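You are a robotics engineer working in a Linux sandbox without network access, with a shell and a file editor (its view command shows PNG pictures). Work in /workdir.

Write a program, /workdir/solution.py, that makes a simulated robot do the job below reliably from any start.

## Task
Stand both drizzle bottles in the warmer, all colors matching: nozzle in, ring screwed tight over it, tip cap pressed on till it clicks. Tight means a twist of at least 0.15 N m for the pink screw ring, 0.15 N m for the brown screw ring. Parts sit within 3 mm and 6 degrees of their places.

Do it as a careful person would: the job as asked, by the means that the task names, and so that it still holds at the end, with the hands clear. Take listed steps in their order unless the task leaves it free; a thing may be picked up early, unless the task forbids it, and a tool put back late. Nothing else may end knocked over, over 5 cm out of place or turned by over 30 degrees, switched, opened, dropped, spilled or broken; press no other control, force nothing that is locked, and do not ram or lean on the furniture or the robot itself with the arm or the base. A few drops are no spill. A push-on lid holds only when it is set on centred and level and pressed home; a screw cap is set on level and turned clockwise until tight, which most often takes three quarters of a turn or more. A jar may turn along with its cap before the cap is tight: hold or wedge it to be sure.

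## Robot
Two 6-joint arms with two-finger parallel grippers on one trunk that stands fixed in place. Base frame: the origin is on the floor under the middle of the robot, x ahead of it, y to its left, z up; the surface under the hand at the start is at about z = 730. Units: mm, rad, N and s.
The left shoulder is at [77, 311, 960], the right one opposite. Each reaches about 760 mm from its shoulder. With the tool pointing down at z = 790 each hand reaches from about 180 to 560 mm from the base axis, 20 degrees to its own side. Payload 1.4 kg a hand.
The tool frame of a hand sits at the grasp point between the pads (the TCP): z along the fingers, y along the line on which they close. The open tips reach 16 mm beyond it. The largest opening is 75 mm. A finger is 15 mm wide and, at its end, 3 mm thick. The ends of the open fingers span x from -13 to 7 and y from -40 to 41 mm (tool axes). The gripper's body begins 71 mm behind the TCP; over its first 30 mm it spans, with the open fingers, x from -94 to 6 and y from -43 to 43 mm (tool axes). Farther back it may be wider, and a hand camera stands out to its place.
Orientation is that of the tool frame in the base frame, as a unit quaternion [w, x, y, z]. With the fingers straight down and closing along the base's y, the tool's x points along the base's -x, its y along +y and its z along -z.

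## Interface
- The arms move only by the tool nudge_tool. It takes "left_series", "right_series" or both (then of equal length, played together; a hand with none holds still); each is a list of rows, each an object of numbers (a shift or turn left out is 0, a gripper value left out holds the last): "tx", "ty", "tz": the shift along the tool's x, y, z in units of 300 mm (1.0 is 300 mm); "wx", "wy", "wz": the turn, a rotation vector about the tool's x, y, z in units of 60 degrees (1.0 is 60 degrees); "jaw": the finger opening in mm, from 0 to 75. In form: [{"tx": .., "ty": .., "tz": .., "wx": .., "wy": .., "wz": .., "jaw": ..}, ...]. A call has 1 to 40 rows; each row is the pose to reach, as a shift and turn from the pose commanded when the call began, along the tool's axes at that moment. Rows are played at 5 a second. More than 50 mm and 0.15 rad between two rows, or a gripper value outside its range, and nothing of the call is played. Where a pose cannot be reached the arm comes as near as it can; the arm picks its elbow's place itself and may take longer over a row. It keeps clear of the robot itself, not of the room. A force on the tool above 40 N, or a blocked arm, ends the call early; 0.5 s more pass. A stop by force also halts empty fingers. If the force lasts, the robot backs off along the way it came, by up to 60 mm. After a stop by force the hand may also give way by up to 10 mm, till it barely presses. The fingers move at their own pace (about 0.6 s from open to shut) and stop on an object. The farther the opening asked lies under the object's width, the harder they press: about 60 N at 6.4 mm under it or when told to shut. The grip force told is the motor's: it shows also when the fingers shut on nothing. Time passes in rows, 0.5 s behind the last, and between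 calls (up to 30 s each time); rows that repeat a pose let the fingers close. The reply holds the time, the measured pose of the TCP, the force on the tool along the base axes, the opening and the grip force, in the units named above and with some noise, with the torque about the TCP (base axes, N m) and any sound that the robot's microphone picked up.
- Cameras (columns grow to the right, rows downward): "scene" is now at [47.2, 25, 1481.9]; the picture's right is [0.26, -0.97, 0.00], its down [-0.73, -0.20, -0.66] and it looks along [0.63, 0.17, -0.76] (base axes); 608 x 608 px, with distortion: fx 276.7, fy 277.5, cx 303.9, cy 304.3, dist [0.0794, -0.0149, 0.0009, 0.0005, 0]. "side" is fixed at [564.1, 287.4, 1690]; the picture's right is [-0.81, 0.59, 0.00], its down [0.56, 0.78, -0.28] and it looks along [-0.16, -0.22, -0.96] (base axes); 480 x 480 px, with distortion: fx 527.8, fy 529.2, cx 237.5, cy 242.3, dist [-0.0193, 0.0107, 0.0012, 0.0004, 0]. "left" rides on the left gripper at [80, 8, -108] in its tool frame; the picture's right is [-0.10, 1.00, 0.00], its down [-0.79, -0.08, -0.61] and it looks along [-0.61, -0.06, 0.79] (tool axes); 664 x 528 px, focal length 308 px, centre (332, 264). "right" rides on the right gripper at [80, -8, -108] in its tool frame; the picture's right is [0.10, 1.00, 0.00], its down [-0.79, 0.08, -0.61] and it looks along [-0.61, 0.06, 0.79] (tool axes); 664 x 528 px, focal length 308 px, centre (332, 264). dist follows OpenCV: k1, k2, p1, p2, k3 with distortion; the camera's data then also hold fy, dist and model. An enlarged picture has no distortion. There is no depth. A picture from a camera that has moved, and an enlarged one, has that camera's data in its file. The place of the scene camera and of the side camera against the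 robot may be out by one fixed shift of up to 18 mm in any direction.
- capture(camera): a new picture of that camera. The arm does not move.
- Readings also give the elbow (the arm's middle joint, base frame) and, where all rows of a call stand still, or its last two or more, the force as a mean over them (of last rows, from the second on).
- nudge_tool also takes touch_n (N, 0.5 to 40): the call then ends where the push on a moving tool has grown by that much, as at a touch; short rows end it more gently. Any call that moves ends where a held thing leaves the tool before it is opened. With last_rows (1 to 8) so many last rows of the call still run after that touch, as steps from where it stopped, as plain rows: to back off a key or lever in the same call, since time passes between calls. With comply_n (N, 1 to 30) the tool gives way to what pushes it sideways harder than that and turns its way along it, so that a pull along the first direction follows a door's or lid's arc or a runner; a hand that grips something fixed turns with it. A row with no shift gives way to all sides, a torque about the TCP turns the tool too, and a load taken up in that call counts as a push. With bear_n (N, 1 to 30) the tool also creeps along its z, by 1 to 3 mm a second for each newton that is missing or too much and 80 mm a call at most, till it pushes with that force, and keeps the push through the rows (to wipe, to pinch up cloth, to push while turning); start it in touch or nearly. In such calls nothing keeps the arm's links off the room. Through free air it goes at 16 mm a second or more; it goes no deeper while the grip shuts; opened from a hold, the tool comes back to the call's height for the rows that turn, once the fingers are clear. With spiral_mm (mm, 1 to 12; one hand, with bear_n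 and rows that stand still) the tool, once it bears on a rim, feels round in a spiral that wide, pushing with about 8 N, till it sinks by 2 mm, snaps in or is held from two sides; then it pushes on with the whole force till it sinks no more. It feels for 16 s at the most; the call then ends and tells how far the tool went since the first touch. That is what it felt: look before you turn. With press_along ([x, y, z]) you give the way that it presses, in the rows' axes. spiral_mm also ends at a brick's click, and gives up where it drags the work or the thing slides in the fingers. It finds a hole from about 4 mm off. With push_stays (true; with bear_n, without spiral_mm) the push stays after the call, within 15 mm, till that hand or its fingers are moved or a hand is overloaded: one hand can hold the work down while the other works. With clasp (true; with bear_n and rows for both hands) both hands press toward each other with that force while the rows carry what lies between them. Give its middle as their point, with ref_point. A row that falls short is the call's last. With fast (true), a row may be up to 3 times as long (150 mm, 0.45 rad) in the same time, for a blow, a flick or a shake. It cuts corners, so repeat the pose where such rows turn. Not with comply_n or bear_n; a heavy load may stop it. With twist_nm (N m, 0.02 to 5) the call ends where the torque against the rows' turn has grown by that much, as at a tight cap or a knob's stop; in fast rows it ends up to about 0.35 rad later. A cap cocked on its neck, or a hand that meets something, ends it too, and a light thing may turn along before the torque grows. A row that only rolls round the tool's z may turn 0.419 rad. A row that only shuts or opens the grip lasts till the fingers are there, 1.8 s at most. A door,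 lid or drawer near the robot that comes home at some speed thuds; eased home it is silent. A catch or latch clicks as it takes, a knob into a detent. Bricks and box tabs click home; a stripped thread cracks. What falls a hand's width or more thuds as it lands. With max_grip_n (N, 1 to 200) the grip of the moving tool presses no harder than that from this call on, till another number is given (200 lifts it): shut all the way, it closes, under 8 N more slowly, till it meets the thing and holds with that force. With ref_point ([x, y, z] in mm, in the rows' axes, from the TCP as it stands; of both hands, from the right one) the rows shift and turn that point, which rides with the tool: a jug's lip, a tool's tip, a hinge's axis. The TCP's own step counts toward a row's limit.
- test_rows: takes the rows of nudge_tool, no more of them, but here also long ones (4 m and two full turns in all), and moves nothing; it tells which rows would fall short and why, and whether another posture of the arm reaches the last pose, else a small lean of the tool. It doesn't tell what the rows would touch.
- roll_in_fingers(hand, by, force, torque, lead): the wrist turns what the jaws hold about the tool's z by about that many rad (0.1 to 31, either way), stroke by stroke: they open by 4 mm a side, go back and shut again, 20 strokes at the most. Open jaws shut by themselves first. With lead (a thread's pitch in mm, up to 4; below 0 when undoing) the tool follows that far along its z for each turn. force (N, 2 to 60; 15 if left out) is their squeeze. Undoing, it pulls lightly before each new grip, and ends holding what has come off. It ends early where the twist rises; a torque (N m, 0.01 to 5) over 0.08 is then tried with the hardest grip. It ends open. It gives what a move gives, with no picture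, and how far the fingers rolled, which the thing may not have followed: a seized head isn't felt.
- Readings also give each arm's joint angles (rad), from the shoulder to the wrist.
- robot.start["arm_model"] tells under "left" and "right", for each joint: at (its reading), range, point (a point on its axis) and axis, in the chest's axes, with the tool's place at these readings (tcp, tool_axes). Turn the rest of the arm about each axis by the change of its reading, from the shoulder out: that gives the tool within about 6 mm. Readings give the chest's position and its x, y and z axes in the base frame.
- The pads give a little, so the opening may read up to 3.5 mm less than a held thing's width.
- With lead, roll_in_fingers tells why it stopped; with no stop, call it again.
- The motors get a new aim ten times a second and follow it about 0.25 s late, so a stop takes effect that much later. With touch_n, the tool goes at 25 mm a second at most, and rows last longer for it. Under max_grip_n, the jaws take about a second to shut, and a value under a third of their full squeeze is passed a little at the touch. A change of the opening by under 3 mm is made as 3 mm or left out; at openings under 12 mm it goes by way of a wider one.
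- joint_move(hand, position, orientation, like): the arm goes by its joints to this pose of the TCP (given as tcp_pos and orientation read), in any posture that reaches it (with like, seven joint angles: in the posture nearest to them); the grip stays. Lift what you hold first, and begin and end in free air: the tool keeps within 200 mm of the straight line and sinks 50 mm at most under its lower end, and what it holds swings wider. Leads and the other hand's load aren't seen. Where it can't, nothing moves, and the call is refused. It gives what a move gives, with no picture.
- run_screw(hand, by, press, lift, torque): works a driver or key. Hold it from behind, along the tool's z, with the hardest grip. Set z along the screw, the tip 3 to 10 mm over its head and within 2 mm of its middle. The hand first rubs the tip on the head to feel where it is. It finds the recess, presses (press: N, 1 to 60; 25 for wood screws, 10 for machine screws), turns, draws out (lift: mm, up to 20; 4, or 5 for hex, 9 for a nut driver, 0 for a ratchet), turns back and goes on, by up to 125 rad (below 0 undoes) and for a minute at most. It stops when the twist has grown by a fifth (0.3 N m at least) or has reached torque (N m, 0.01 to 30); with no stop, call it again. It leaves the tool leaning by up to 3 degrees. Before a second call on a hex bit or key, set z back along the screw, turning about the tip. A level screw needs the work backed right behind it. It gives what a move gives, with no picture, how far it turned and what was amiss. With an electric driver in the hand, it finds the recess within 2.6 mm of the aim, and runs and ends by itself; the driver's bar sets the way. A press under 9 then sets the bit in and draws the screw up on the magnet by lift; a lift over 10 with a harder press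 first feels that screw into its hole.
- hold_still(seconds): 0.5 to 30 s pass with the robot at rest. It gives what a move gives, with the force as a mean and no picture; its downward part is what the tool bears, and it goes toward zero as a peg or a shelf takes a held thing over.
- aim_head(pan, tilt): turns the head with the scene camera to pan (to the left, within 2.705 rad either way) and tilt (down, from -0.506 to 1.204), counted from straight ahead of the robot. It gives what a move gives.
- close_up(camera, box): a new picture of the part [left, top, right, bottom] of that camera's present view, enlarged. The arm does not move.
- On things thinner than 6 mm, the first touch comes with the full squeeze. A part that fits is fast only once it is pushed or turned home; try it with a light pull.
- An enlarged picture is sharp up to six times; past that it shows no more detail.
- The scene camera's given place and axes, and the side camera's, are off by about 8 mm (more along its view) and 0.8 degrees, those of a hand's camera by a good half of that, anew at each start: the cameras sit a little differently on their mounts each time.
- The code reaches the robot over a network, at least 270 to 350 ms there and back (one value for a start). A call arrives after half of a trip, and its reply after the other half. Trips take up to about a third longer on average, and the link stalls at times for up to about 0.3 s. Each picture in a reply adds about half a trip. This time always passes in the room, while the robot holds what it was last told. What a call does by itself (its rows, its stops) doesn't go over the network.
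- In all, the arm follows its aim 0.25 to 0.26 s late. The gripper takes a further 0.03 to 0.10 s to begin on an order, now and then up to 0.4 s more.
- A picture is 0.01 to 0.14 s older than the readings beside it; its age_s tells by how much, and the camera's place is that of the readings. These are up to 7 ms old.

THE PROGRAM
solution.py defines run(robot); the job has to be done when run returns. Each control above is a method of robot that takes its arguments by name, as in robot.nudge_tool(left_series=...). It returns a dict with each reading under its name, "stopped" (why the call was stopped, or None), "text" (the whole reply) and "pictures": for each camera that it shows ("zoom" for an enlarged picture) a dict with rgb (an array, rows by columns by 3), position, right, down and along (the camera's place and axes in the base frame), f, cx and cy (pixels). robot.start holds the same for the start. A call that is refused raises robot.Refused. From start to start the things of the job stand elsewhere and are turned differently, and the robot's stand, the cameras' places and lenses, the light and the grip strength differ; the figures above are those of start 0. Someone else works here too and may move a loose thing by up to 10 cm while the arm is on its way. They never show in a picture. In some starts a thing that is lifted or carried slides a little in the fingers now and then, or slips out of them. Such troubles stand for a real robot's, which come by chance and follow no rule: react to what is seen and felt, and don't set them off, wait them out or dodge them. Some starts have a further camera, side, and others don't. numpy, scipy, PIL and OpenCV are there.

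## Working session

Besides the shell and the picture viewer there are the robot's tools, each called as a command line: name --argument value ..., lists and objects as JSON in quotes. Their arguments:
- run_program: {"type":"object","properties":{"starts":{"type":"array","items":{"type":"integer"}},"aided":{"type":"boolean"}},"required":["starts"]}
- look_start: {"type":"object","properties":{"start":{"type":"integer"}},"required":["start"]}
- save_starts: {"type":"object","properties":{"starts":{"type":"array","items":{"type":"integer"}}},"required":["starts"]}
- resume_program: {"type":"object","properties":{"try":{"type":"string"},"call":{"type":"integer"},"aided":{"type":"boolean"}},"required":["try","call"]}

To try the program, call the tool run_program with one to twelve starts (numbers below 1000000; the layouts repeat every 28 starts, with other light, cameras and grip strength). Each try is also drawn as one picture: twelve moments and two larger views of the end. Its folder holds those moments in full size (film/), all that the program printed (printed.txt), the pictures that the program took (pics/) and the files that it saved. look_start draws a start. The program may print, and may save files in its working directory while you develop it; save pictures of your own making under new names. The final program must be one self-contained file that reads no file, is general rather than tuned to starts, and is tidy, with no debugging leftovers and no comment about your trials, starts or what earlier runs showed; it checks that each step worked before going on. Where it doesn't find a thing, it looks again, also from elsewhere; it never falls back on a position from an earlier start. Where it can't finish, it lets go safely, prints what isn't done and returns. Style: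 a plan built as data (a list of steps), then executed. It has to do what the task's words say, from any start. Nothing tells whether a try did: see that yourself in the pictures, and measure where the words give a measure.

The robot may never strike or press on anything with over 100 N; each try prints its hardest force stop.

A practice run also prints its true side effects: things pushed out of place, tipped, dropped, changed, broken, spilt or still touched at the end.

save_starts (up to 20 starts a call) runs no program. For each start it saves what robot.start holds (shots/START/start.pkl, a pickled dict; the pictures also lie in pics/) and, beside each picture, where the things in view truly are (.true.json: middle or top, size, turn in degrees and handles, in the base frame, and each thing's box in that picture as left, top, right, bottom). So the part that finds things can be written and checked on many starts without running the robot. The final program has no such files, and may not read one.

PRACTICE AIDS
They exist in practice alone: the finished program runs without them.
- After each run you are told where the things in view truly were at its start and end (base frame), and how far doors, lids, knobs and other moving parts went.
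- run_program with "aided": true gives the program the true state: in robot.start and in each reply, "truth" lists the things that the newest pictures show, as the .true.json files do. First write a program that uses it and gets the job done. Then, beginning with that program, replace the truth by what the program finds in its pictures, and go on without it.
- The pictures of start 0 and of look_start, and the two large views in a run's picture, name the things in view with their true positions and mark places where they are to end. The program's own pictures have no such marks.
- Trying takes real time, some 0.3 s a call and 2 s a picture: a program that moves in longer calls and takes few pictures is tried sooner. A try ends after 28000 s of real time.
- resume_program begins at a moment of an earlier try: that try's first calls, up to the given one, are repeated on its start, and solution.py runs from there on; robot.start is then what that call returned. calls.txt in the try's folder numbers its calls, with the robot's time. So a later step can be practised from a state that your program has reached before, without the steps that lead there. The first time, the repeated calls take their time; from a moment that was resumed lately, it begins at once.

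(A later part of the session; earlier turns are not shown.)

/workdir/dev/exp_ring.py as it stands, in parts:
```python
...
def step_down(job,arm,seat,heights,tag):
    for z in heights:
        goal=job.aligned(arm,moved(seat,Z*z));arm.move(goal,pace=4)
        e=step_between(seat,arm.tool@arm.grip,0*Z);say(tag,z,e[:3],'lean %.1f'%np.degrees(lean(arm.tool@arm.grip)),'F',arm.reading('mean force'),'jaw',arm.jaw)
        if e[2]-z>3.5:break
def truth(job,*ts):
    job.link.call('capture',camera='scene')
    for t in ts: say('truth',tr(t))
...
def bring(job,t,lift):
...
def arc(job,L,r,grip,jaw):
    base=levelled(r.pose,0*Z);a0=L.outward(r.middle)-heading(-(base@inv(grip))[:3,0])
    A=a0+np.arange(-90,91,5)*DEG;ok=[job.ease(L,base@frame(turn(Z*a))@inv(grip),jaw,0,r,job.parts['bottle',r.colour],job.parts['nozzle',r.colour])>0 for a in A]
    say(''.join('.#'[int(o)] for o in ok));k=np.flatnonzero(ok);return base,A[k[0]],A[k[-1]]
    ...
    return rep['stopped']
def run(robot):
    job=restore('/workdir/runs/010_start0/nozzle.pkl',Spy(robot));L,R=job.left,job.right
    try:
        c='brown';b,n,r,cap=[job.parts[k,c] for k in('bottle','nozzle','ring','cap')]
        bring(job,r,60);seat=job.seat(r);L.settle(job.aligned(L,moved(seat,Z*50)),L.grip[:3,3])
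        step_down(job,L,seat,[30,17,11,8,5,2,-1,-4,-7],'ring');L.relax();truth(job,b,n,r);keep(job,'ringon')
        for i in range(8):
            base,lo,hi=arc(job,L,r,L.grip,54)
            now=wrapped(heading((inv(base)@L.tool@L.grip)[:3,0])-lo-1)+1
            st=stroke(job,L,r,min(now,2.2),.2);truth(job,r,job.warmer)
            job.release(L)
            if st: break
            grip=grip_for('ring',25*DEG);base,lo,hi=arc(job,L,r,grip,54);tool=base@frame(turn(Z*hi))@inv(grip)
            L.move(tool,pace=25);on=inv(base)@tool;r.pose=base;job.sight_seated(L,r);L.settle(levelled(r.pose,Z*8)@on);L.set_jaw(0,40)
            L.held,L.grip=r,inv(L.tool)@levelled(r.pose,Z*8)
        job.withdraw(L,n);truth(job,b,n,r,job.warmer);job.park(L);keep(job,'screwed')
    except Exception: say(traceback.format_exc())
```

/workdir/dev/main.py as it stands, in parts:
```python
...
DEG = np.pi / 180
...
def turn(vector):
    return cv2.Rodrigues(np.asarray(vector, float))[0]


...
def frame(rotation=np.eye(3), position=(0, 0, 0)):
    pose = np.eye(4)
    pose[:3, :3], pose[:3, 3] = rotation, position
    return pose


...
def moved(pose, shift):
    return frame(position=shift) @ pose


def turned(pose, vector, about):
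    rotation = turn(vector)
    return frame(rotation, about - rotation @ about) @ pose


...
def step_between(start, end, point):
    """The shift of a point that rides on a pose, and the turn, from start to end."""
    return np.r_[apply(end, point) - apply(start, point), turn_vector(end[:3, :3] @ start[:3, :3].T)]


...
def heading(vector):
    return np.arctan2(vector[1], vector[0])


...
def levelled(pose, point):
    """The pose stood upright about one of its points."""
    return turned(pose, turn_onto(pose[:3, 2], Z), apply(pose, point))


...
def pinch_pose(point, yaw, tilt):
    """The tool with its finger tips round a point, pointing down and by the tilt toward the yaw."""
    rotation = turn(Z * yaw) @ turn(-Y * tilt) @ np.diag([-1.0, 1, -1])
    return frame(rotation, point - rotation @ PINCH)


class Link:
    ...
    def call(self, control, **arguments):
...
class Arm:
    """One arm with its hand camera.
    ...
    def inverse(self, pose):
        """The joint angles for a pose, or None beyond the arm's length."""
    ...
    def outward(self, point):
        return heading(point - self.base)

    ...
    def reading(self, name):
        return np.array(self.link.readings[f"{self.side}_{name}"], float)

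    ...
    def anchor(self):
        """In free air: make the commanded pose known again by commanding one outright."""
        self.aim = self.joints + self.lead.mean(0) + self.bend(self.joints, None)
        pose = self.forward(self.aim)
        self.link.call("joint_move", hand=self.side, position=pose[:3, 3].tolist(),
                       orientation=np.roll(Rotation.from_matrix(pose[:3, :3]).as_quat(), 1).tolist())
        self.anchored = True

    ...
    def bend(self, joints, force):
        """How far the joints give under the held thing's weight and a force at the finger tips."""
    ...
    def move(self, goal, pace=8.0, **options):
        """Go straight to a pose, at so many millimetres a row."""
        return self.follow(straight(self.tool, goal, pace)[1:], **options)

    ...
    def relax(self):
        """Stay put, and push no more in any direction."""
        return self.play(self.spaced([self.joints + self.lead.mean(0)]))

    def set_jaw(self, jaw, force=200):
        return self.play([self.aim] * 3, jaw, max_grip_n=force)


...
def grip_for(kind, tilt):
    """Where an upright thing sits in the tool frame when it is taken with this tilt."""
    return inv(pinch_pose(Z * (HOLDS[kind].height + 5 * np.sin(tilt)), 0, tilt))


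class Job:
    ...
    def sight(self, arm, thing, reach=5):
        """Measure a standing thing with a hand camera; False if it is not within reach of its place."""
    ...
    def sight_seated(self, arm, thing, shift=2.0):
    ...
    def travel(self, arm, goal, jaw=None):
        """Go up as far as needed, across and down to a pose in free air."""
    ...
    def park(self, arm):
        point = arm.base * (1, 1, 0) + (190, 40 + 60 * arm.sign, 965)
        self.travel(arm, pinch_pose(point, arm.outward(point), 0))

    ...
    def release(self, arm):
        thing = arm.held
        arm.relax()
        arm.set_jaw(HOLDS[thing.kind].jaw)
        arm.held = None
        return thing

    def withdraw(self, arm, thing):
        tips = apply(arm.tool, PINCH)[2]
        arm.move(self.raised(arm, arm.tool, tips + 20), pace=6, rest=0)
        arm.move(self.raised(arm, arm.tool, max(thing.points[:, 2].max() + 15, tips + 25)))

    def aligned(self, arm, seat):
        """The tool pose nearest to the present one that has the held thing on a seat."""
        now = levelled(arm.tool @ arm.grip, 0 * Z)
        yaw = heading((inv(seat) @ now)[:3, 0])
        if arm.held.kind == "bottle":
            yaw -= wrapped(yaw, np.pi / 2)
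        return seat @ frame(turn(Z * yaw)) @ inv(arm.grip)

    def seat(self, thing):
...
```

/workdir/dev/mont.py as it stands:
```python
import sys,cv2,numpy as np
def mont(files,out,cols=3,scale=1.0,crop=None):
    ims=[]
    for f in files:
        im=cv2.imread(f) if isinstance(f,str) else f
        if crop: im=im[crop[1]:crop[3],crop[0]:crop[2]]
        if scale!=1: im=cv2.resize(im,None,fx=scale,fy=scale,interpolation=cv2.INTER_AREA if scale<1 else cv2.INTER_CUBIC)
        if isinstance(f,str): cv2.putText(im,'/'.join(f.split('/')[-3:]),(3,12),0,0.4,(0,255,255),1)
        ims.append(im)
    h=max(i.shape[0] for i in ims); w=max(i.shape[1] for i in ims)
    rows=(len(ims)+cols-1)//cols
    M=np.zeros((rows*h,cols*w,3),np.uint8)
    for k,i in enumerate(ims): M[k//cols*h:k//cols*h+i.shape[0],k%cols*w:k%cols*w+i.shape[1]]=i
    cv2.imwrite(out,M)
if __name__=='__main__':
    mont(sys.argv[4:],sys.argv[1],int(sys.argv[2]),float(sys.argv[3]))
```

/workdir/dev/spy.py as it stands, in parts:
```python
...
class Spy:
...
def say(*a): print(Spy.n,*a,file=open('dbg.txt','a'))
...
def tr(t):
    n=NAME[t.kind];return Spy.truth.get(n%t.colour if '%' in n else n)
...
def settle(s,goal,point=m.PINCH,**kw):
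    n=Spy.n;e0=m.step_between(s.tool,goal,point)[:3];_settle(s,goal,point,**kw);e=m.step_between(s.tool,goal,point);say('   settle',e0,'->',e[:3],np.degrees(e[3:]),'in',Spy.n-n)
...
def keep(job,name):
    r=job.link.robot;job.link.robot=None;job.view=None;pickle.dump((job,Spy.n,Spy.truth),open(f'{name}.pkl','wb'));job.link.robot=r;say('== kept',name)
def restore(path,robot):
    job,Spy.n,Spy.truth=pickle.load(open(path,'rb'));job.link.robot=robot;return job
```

View /tmp/a.jpg

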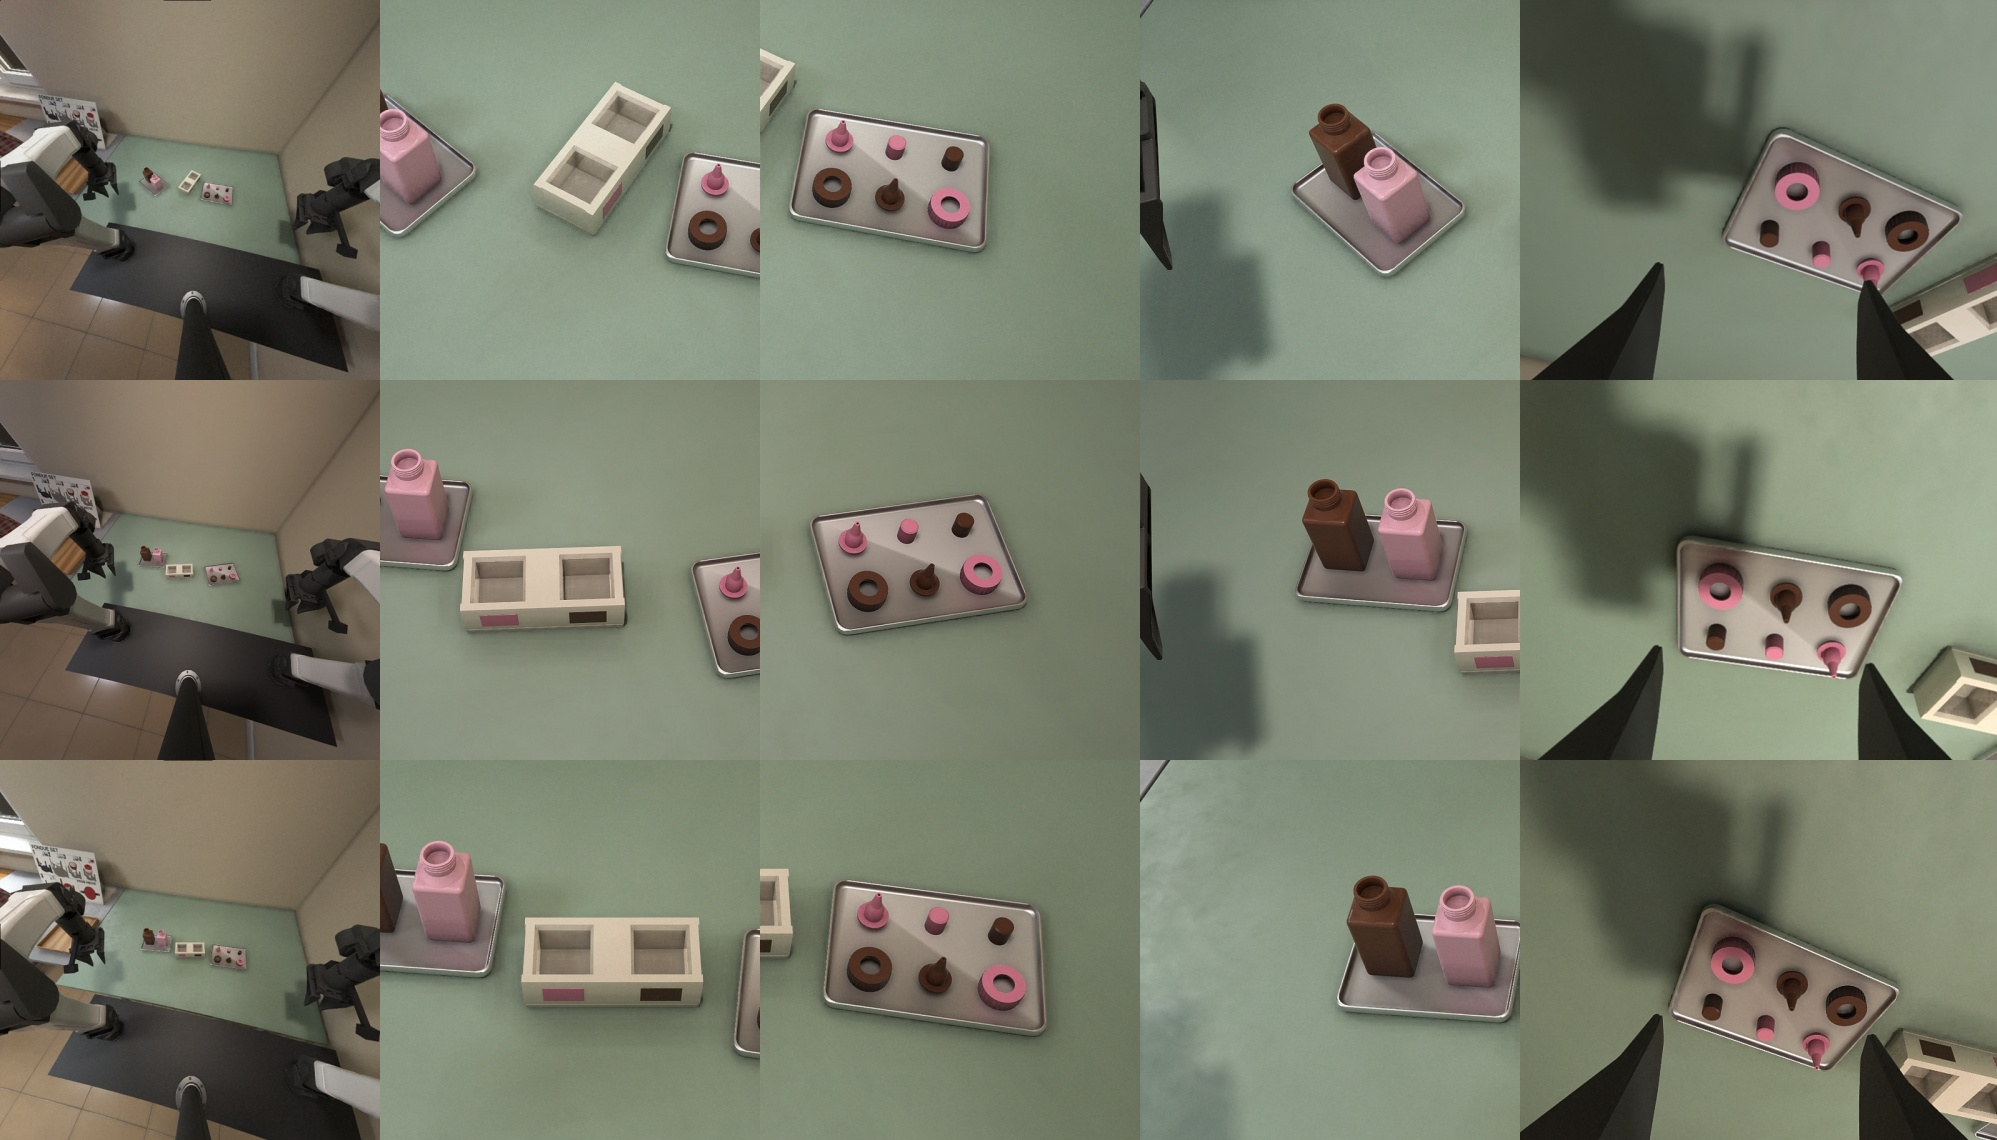

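```bash
cd /workdir && cat >> dev/spy.py <<'EOF'
_follow=m.Arm.follow
def follow(s,poses,force=None,**kw):
    q0,a0,n=s.joints,s.aim,len(poses);r=_follow(s,poses,force,**kw)
    pickle.dump(dict(call=Spy.n,side=s.side,q0=q0,a0=a0,q1=s.joints,a1=s.aim,goal=s.inverse(poses[-1])-s.offsets,lead=s.lead,bend=s.bend(s.joints,force),n=n,force=force,held=str(s.held),anch=s.anchored,by=sys._getframe(2).f_code.co_name),open('moves.pkl','ab'))
    return r
m.Arm.follow=follow
EOF
python3 - <<'EOF'
s=open('/workdir/dev/exp_ring.py').read()
s=s[:s.index('def run(robot)')]+'''
def run(robot):
    job=restore('/workdir/runs/011_start0/screwed.pkl',Spy(robot));L,R=job.left,job.right;job.link.readings=robot.start;Spy.n=262
    try:
        c='brown';b,n,r,cap=[job.parts[k,c] for k in('bottle','nozzle','ring','cap')]
        L.held=None;L.aim=L.joints;L.set_jaw(54);L.anchor()
        r.pose=frame(position=(500,127.6,838.4));job.sight_seated(L,r);r.pose=levelled(r.pose,Z*8);n.pose=job.seat(n)
        done=False
        for i in range(3):
            grip=grip_for('ring',25*DEG);base,lo,hi=arc(job,L,r,grip,54);tool=base@frame(turn(Z*hi))@inv(grip)
            L.move(tool,pace=25);on=inv(base)@tool;r.pose=base;job.sight_seated(L,r);L.settle(levelled(r.pose,Z*8)@on);L.set_jaw(0,40)
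            L.held,L.grip=r,inv(L.tool)@levelled(r.pose,Z*8)
            t0=L.tool;cen=(t0@L.grip)[:3,3]
            for a in range(0,160,20):
                rep=L.follow([turned(t0,-Z*DEG*(a+k),cen) for k in range(2,21,2)],force=-2*Z,twist_nm=.25)
                d=step_between(t0,L.tool,L.grip[:3,3]);say('to',a+20,d[:3],np.degrees(d[3:]),'F',L.reading('ft_force'),'M',L.reading('moment').tolist(),L.jaw)
                if rep['stopped']:
                    say(rep['text'][:400]);done=True;truth(job,r,b,job.warmer)
                    job.link.call('hold_still',seconds=1);say('M',L.reading('moment').tolist());break
            job.release(L);truth(job,r,b,job.warmer)
            if done: break
        L.anchor();job.sight_seated(L,r)
        job.withdraw(L,n);job.sight(L,b);job.sight_seated(L,n);job.sight_seated(L,r);truth(job,b,n,r,job.warmer);job.park(L);keep(job,'screwed')
        r.home=True
        bring(job,cap,45);seat=job.seat(cap);L.settle(job.aligned(L,moved(seat,Z*30)),L.grip[:3,3])
        step_down(job,L,seat,[20,12,6,3,0,-3,-6,-9,-12,-15,-18],'cap');L.relax();truth(job,n,cap);keep(job,'capon')
        t0=L.tool
        for f in (3,6,9,12,16,20,25):
            rep=L.follow([t0],force=-f*Z,rest=3);d=step_between(t0,L.tool,L.grip[:3,3]);say('press',f,d[:3],np.degrees(d[3:]),'F',L.reading('mean force'),L.jaw);truth(job,cap)
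            if 'click' in rep['text']: say(rep['text'][:500]);break
        L.follow([L.tool],force=-4*Z);job.release(L);job.withdraw(L,cap);job.sight(L,b);job.sight_seated(L,cap);truth(job,b,n,r,cap,job.warmer);job.park(L);keep(job,'capped')
    except Exception: say(traceback.format_exc())
'''
open('/workdir/solution.py','w').write(s)
EOF
```

```text
(no output)
```

resume_program --try "011_start0" --call 262 --aided true

```text
start 0: the program ran to its end; ended at 704 s after 97 calls; force stops 0; side effects: none; picture: runs/013_start0/film.png
truly, at the start (base frame, mm): bottle warmer middle [487.0, 169.0, 752.0], turned 123.0 degrees; pink drizzle bottle middle [505.0, 345.0, 788.0], turned -54.0 degrees; pink nozzle middle [538.0, -27.0, 755.0], turned 92.0 degrees; brown drizzle bottle middle [461.0, 412.0, 788.0], turned -54.0 degrees; brown nozzle middle [481.0, -90.0, 755.0], turned 92.0 degrees; pink screw ring middle [483.0, -150.0, 742.0], turned 92.0 degrees; pink tip cap middle [543.0, -87.0, 745.0], turned 92.0 degrees; brown screw ring middle [478.0, -30.0, 742.0], turned 92.0 degrees; brown tip cap middle [543.0, -147.0, 745.0], turned 92.0 degrees; nozzle tray middle [511.0, -89.0, 735.0], turned -88.0 degrees; bottle tray middle [481.0, 377.0, 735.0], turned -54.0 degrees
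truly, at the end (base frame, mm): bottle warmer middle [487.0, 169.0, 752.0], turned 123.0 degrees; pink drizzle bottle middle [463.0, 207.0, 792.0], turned -147.0 degrees; pink nozzle middle [538.0, -27.0, 755.0], turned 92.0 degrees; brown drizzle bottle middle [511.0, 131.0, 792.0], turned -148.0 degrees; brown nozzle middle [511.0, 131.0, 860.0], turned 134.0 degrees; pink screw ring middle [483.0, -150.0, 742.0], turned 92.0 degrees; pink tip cap middle [543.0, -87.0, 745.0], turned 92.0 degrees; brown screw ring middle [511.0, 131.0, 844.0], turned 134.0 degrees; brown tip cap middle [511.0, 131.0, 876.0], turned 152.0 degrees; bottle tray middle [481.0, 377.0, 735.0], turned -54.0 degrees; nozzle tray middle [511.0, -89.0, 735.0], turned -88.0 degrees
```

```bash
cd /workdir && sed -e "s/'size': [^]]*\], //; s/'name': //; s/'centre': //" runs/013_start0/dbg.txt | cut -c1-330
```

```text
265    fit brown ring (sight_seated) q=0.86 n=115 at [500.4 128.5 838.9] moved [0.4 0.9 0.5] [-0.1  0.2 -0. ] lean 0.2
265 #####################################
267    fit brown ring (sight_seated) q=0.86 n=116 at [500.8 128.4 839.5] moved [ 0.4 -0.1  0.5] [-0.1  0.1 -0. ] lean 0.1
267    settle [0.7 0.1 0.6] -> [0.7 0.1 0.6] [-0.2 -0.2  0.2] in 0
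269 to 20 [ 0.3 -0.5 -0.8] [  0.   -0.4 -19.7] F [ 3.2 -0.9  1.5] M [0.08, 0.02, 0.06] 38.1
270 to 40 [ 1.2 -0.4 -1.2] [  0.1  -0.2 -39.3] F [ 2.9 -2.5  0.7] M [0.02, 0.0, 0.03] 38.1
271 to 60 [ 0.4 -1.2 -1.6] [  0.1  -0.1 -59.4] F [ 2.3 -2.7 -0.3] M [0.02, -0.04, 0.08] 38.1
272 to 80 [-0.4 -1.  -2. ] [  0.    0.  -79.6] F [ 2.2 -1.   0.6] M [-0.02, -0.07, 0.06] 38.1
273 to 100 [-1.8 -1.1 -2.8] [ -0.3   0.2 -99.8] F [-0.9 -0.2  0.1] M [-0.03, 0.0, 0.02] 38.1
274 to 120 [-1.2 -0.9 -3.3] [  -0.3    0.4 -119.2] F [-2.3 -0.4  0.2] M [0.04, -0.03, 0.12] 38.1
275      ! nudge_tool stopped in row 7 (left hand): the torque grew by the amount asked; the commanded pose is now the measured one {}
275 to 140 [-1.9  0.4 -2.7] [  -1.     0.9 -129.1] F [ 1.7 -1.2  0.3] M [0.05, -0.02, 0.03] 37.2
275 clock: 561.9
left_tcp_pos: [509.0, 135.5, 858.6]
left_orientation: [0.197, 0.498, 0.839, -0.098]
left_ft_force: [1.7, -1.2, 0.3]
left_moment: [0.05, -0.02, 0.03]
left_opening: 37.2
left_grasp_force: 35.6
left_joint angles: [0.314, 0.667, 0.0, 1.428, 0.695, 1.297, -0.707]
left_elbow: [234.0, 243.0, 1167.9]
right_tcp_pos: [240.3, -324.7, 983.6]
right_orientation: [-0.008, 0.045, 0.999, -0.01]
right_
276 truth {'brown screw ring', [512.0, 131.0, 844.0], 'yaw': 133.0, 'tilt': 0, 'foot_top_z': [836.0, 852.0]}
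276 truth {'brown drizzle bottle', [512.0, 131.0, 792.0], 'yaw': -149.0, 'tilt': 0, 'foot_top_z': [738.0, 846.0]}
276 truth {'bottle warmer', [487.0, 169.0, 752.0], 'yaw': 123.0, 'tilt': 0, 'foot_top_z': [730.0, 775.0]}
277 M [0.06, 0.01, 0.02]
280 truth {'brown screw ring', [512.0, 131.0, 844.0], 'yaw': 135.0, 'tilt': 0, 'foot_top_z': [836.0, 852.0]}
280 truth {'brown drizzle bottle', [512.0, 131.0, 792.0], 'yaw': -147.0, 'tilt': 0, 'foot_top_z': [738.0, 846.0]}
280 truth {'bottle warmer', [487.0, 169.0, 752.0], 'yaw': 123.0, 'tilt': 0, 'foot_top_z': [730.0, 775.0]}
282    fit brown ring (sight_seated) q=0.85 n=107 at [500.3 126.3 836.9] moved [ 0.3 -0.6 -1.9] [-0.3 -0.6  0. ] lean 0.4
285    fit brown bottle (sight) q=0.53 n=84 at [499.5 127.1 738. ] moved [-1.9 -3.4  0.2] [ 1.2  0.9 -0.3] lean 1.5
286    fit brown nozzle (sight_seated) q=0.67 n=91 at [500.8 126.3 841.2] moved [-2.  -2.   2.5] [-1.9 -0.6 -0. ] lean 2.0
287    fit brown ring (sight_seated) q=0.91 n=120 at [500.6 126.  837.2] moved [ 0.4 -0.3  0.2] [-0.1 -0.  -0. ] lean 0.4
288 truth {'brown drizzle bottle', [512.0, 131.0, 792.0], 'yaw': -147.0, 'tilt': 0, 'foot_top_z': [738.0, 846.0]}
288 truth {'brown nozzle', [512.0, 131.0, 860.0], 'yaw': 134.0, 'tilt': 0, 'foot_top_z': [839.0, 882.0]}
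288 truth {'brown screw ring', [512.0, 131.0, 844.0], 'yaw': 135.0, 'tilt': 0, 'foot_top_z': [836.0, 852.0]}
288 truth {'bottle warmer', [487.0, 169.0, 752.0], 'yaw': 123.0, 'tilt': 0, 'foot_top_z': [730.0, 775.0]}
289 == kept screwed
289 brown cap [5.6 5.7 5.8 5.7 5.6 5.6 5.5 5. ]
292    fit brown cap (sight) q=0.92 n=138 at [ 549.9 -141.9  732.6] moved [ 1.9  1.  -1.4] [-0.  -0.1 -0. ] lean 0.1
294    fit brown cap (sight) q=0.88 n=138 at [ 549.4 -141.7  732.9] moved [-0.4  0.1  0.2] [-0.1 -0.2 -0. ] lean 0.2
297    fit brown cap (sight) q=0.95 n=131 at [ 549.5 -141.3  733.1] moved [0.3 0.4 0.2] [-0.2 -0.   0. ] lean 0.2
300    settle [-1.9 -1.4 -3.7] -> [ 0.8 -0.  -0.7] [ 0.1 -0.2  0. ] in 3
303    fit brown cap (sight_held) q=0.54 n=130 at [ 552.2 -140.1  754.4] moved [ 0.7 -0.4  1. ] [ 0.2 -0.  -0. ] lean 0.5
303 jaw 18.0 28.2 offsets [ -0.1   5.2  -5.5 -19.5 -18.4  21.6]
305 table 5 [-0.9  0.   6.4] lean 0.2 F [ 0.4 -0.1  0.9] jaw 18.0
306 table -5 [ 2.4  3.  -0.5] lean 0.7 F [-1.1 -1.1  2.2] jaw 18.0
311 brown cap [5.  5.1 5.2 5.1 5.  5.  4.9 4.9]
314    fit brown cap (sight) q=0.89 n=138 at [335.1 -19.1 733. ] moved [-0.9  1.9  3.1] [-1.5  1.  -0. ] lean 1.0
316    fit brown cap (sight) q=0.86 n=138 at [333.4 -19.9 733. ] moved [-1.7 -1.   0.1] [-1.   0.5 -0. ] lean 1.2
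319    fit brown cap (sight) q=0.86 n=131 at [333.7 -19.7 733.6] moved [ 0.3 -0.1  0.5] [-0.9  0.4 -0. ] lean 1.0
320    settle [ 0.3 -0.1 -3.1] -> [0.6 0.1 1. ] [-0.1 -0.1 -0. ] in 1
323    fit brown cap (sight_held) q=0.59 n=130 at [334.7 -20.3 756.4] moved [-0.5 -0.4  0.3] [-0.1 -0.9  0. ] lean 1.0
323 jaw 18.0 29.4
325    fit brown bottle (sight) q=0.60 n=59 at [499.9 129.9 737. ] moved [ 0.1 -0.2 -0.9] [0.9 2.1 0.8] lean 2.3
326    fit brown nozzle (sight_seated) q=0.67 n=88 at [501.8 129.2 840.3] moved [-1.2  0.8  2.4] [-0.5 -0.8 -0. ] lean 0.9
327    fit brown cap (sight_held) q=0.56 n=130 at [499.9 126.7 910.4] moved [ 0.1 -0.1 -0.1] [0.  0.1 0. ] lean 0.1
328    settle [  1.4   2.8 -16.6] -> [1.  0.1 0.4] [-0.3 -0.1 -0. ] in 1
329 cap 20 [-1.2  1.1 17.9] lean 0.3 F [ 0.3 -0.5  0.4] jaw 18.0
330 cap 12 [ 0.9  0.1 13.7] lean 0.2 F [-0.5  0.2  0.8] jaw 18.0
331 cap 6 [ 0.4 -0.   5.9] lean 0.1 F [ 0.6 -0.6  0.8] jaw 18.0
332 cap 3 [ 0.8 -0.4  3.3] lean 0.2 F [-0.8 -0.4  0.5] jaw 18.0
333 cap 0 [ 1.3 -0.8  3. ] lean 0.4 F [ 0.3 -0.9  4.9] jaw 18.0
334 cap -3 [ 1.6 -0.9  2.5] lean 0.8 F [ 1.  -1.4  6.8] jaw 18.0
336 truth {'brown nozzle', [512.0, 131.0, 860.0], 'yaw': 134.0, 'tilt': 0, 'foot_top_z': [839.0, 882.0]}
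336 truth {'brown tip cap', [512.0, 131.0, 878.0], 'yaw': 152.0, 'tilt': 1, 'foot_top_z': [867.0, 888.0]}
336 == kept capon
337 press 3 [-0.6 -0.2 -0.7] [-0.1  0.2 -0. ] F [ 1.  -0.6  3.7] 18.0
338 truth {'brown tip cap', [512.0, 131.0, 877.0], 'yaw': 152.0, 'tilt': 1, 'foot_top_z': [867.0, 888.0]}
339 press 6 [-1.9 -1.5 -2.1] [ 0.1  0.4 -0.1] F [-0.8  0.6  6.6] 18.0
340 truth {'brown tip cap', [512.0, 131.0, 877.0], 'yaw': 152.0, 'tilt': 1, 'foot_top_z': [866.0, 888.0]}
341 press 9 [-1.4 -0.  -1.6] [ 0.2  0.3 -0.1] F [ 0.8 -0.6  6.2] 18.0
342 truth {'brown tip cap', [511.0, 131.0, 877.0], 'yaw': 152.0, 'tilt': 1, 'foot_top_z': [866.0, 888.0]}
343      ! nudge_tool  {'heard': 'snap'}
343 press 12 [-1.9  0.2 -3.6] [ 0.1  0.5 -0. ] F [ 2.2 -1.2 12.1] 18.0
344 truth {'brown tip cap', [511.0, 131.0, 876.0], 'yaw': 152.0, 'tilt': 1, 'foot_top_z': [865.0, 887.0]}
345 press 16 [-3.6  0.7 -4.2] [ 0.2  0.9 -0.1] F [ 0.8 -0.8 11.6] 18.0
346 truth {'brown tip cap', [511.0, 131.0, 876.0], 'yaw': 152.0, 'tilt': 1, 'foot_top_z': [866.0, 887.0]}
347 press 20 [-4.1  0.8 -5.1] [ 0.2  1.1 -0.1] F [ 0.5 -0.8 14.9] 18.0
348 truth {'brown tip cap', [511.0, 131.0, 876.0], 'yaw': 152.0, 'tilt': 1, 'foot_top_z': [865.0, 887.0]}
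349 press 25 [-5.9  1.3 -7.6] [ 0.4  1.5 -0.1] F [ 0.9 -1.3 19.7] 18.0
350 truth {'brown tip cap', [511.0, 131.0, 876.0], 'yaw': 152.0, 'tilt': 1, 'foot_top_z': [865.0, 887.0]}
356    fit brown bottle (sight) q=0.68 n=58 at [499.2 129.5 738.2] moved [-0.8 -0.3  1.2] [ 0.9  2.1 -0.6] lean 2.3
357    fit brown cap (sight_seated) q=0.91 n=134 at [501.5 129.  866.9] moved [-0.1 -0.3  0.8] [ 0.6  1.  -0. ] lean 0.3
358 truth {'brown drizzle bottle', [511.0, 131.0, 792.0], 'yaw': -148.0, 'tilt': 0, 'foot_top_z': [738.0, 846.0]}
358 truth {'brown nozzle', [511.0, 131.0, 860.0], 'yaw': 134.0, 'tilt': 0, 'foot_top_z': [839.0, 882.0]}
358 truth {'brown screw ring', [511.0, 131.0, 844.0], 'yaw': 134.0, 'tilt': 0, 'foot_top_z': [836.0, 852.0]}
358 truth {'brown tip cap', [511.0, 131.0, 876.0], 'yaw': 152.0, 'tilt': 0, 'foot_top_z': [866.0, 887.0]}
358 truth {'bottle warmer', [487.0, 169.0, 752.0], 'yaw': 123.0, 'tilt': 0, 'foot_top_z': [730.0, 775.0]}
359 == kept capped
```

```bash
cd /workdir && python3 dev/mont.py /tmp/a.jpg 4 0.72 runs/013_start0/fits/{285,286,287,303,325,326,327,357}_*.jpg
```

```text
(no output)
```

View /tmp/a.jpg

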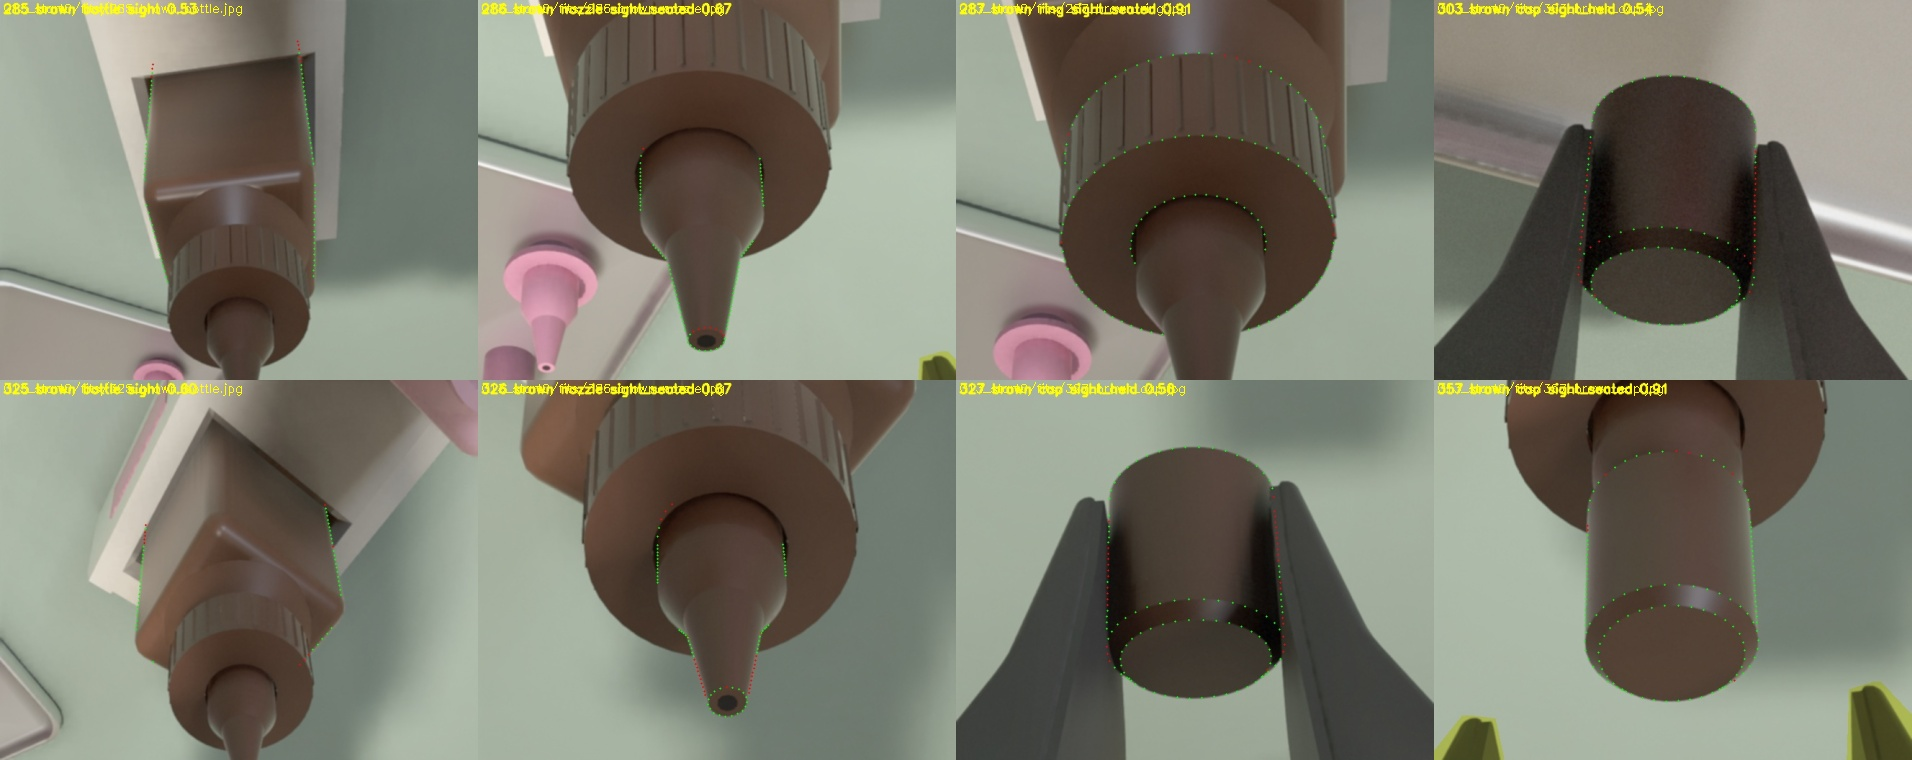

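```bash
cd /workdir && python3 - <<'EOF'
s=open('/workdir/dev/exp_ring.py').read()
s=s[:s.index('def run(robot)')]+'''
def run(robot):
    job=restore('/workdir/runs/013_start0/screwed.pkl',Spy(robot));L,R=job.left,job.right
    try:
        c='brown';b,n,r,cap=[job.parts[k,c] for k in('bottle','nozzle','ring','cap')]
        rng=np.random.default_rng(1)
        for p,yaw,tilt in (((500,128,920),0,25),((500,128,920),80,25),((500,128,920),-80,25),((350,-10,790),0,20)):
            t=pinch_pose(np.array(p,float),L.outward(np.array(p))+yaw*DEG,tilt*DEG);job.travel(L,t)
            for k in range(14):
                L.move(moved(t,rng.normal(size=3)*(1.5 if k%5 else 8)))
        grip=grip_for('ring',25*DEG);base=levelled(r.pose,0*Z);tool=base@frame(turn(Z*(L.outward(r.middle)+.3-heading(-(base@inv(grip))[:3,0]))))@inv(grip)
        job.travel(L,moved(tool,Z*45),jaw=54);L.move(tool);on=inv(base)@tool;r.pose=base;job.sight_seated(L,r);L.settle(levelled(r.pose,Z*8)@on);L.set_jaw(0,40)
        L.held,L.grip=r,inv(L.tool)@levelled(r.pose,Z*8);L.relax()
        t0=L.tool;cen=(t0@L.grip)[:3,3]
        for a in list(range(0,12))+list(range(12,40,3)):
            rep=L.follow([turned(t0,-Z*DEG*a,cen)],force=-2*Z,rest=4)
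            d=step_between(t0,L.tool,L.grip[:3,3]);M=L.reading('moment').tolist();job.link.call('capture',camera='scene')
            say('to',a,d[:3],np.degrees(d[3:]),'F',L.reading('mean force'),'M',M,L.jaw,'yaws',tr(r)['yaw'],tr(b)['yaw'],tr(job.warmer)['yaw'],tr(job.warmer)['centre'])
            if rep.get('heard'):break
        job.release(L);truth(job,r,b,job.warmer);job.withdraw(L,n)
    except Exception: say(traceback.format_exc())
'''
open('/workdir/solution.py','w').write(s)
EOF
```

```text
(no output)
```

resume_program --try "013_start0" --call 289 --aided true

```text
start 0: the program ran to its end; ended at 771 s after 118 calls; force stops 0; side effects: none; picture: runs/014_start0/film.png
truly, at the start (base frame, mm): bottle warmer middle [487.0, 169.0, 752.0], turned 123.0 degrees; pink drizzle bottle middle [505.0, 345.0, 788.0], turned -54.0 degrees; pink nozzle middle [538.0, -27.0, 755.0], turned 92.0 degrees; brown drizzle bottle middle [461.0, 412.0, 788.0], turned -54.0 degrees; brown nozzle middle [481.0, -90.0, 755.0], turned 92.0 degrees; pink screw ring middle [483.0, -150.0, 742.0], turned 92.0 degrees; pink tip cap middle [543.0, -87.0, 745.0], turned 92.0 degrees; brown screw ring middle [478.0, -30.0, 742.0], turned 92.0 degrees; brown tip cap middle [543.0, -147.0, 745.0], turned 92.0 degrees; nozzle tray middle [511.0, -89.0, 735.0], turned -88.0 degrees; bottle tray middle [481.0, 377.0, 735.0], turned -54.0 degrees
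truly, at the end (base frame, mm): bottle warmer middle [486.0, 169.0, 752.0], turned 121.0 degrees; pink drizzle bottle middle [463.0, 209.0, 792.0], turned -149.0 degrees; pink nozzle middle [538.0, -27.0, 755.0], turned 92.0 degrees; brown drizzle bottle middle [509.0, 131.0, 792.0], turned -151.0 degrees; brown nozzle middle [509.0, 131.0, 860.0], turned 127.0 degrees; pink screw ring middle [483.0, -150.0, 742.0], turned 92.0 degrees; pink tip cap middle [543.0, -87.0, 745.0], turned 92.0 degrees; brown screw ring middle [509.0, 131.0, 844.0], turned 123.0 degrees; brown tip cap middle [543.0, -147.0, 745.0], turned 92.0 degrees; nozzle tray middle [511.0, -89.0, 735.0], turned -88.0 degrees; bottle tray middle [481.0, 377.0, 735.0], turned -54.0 degrees
```

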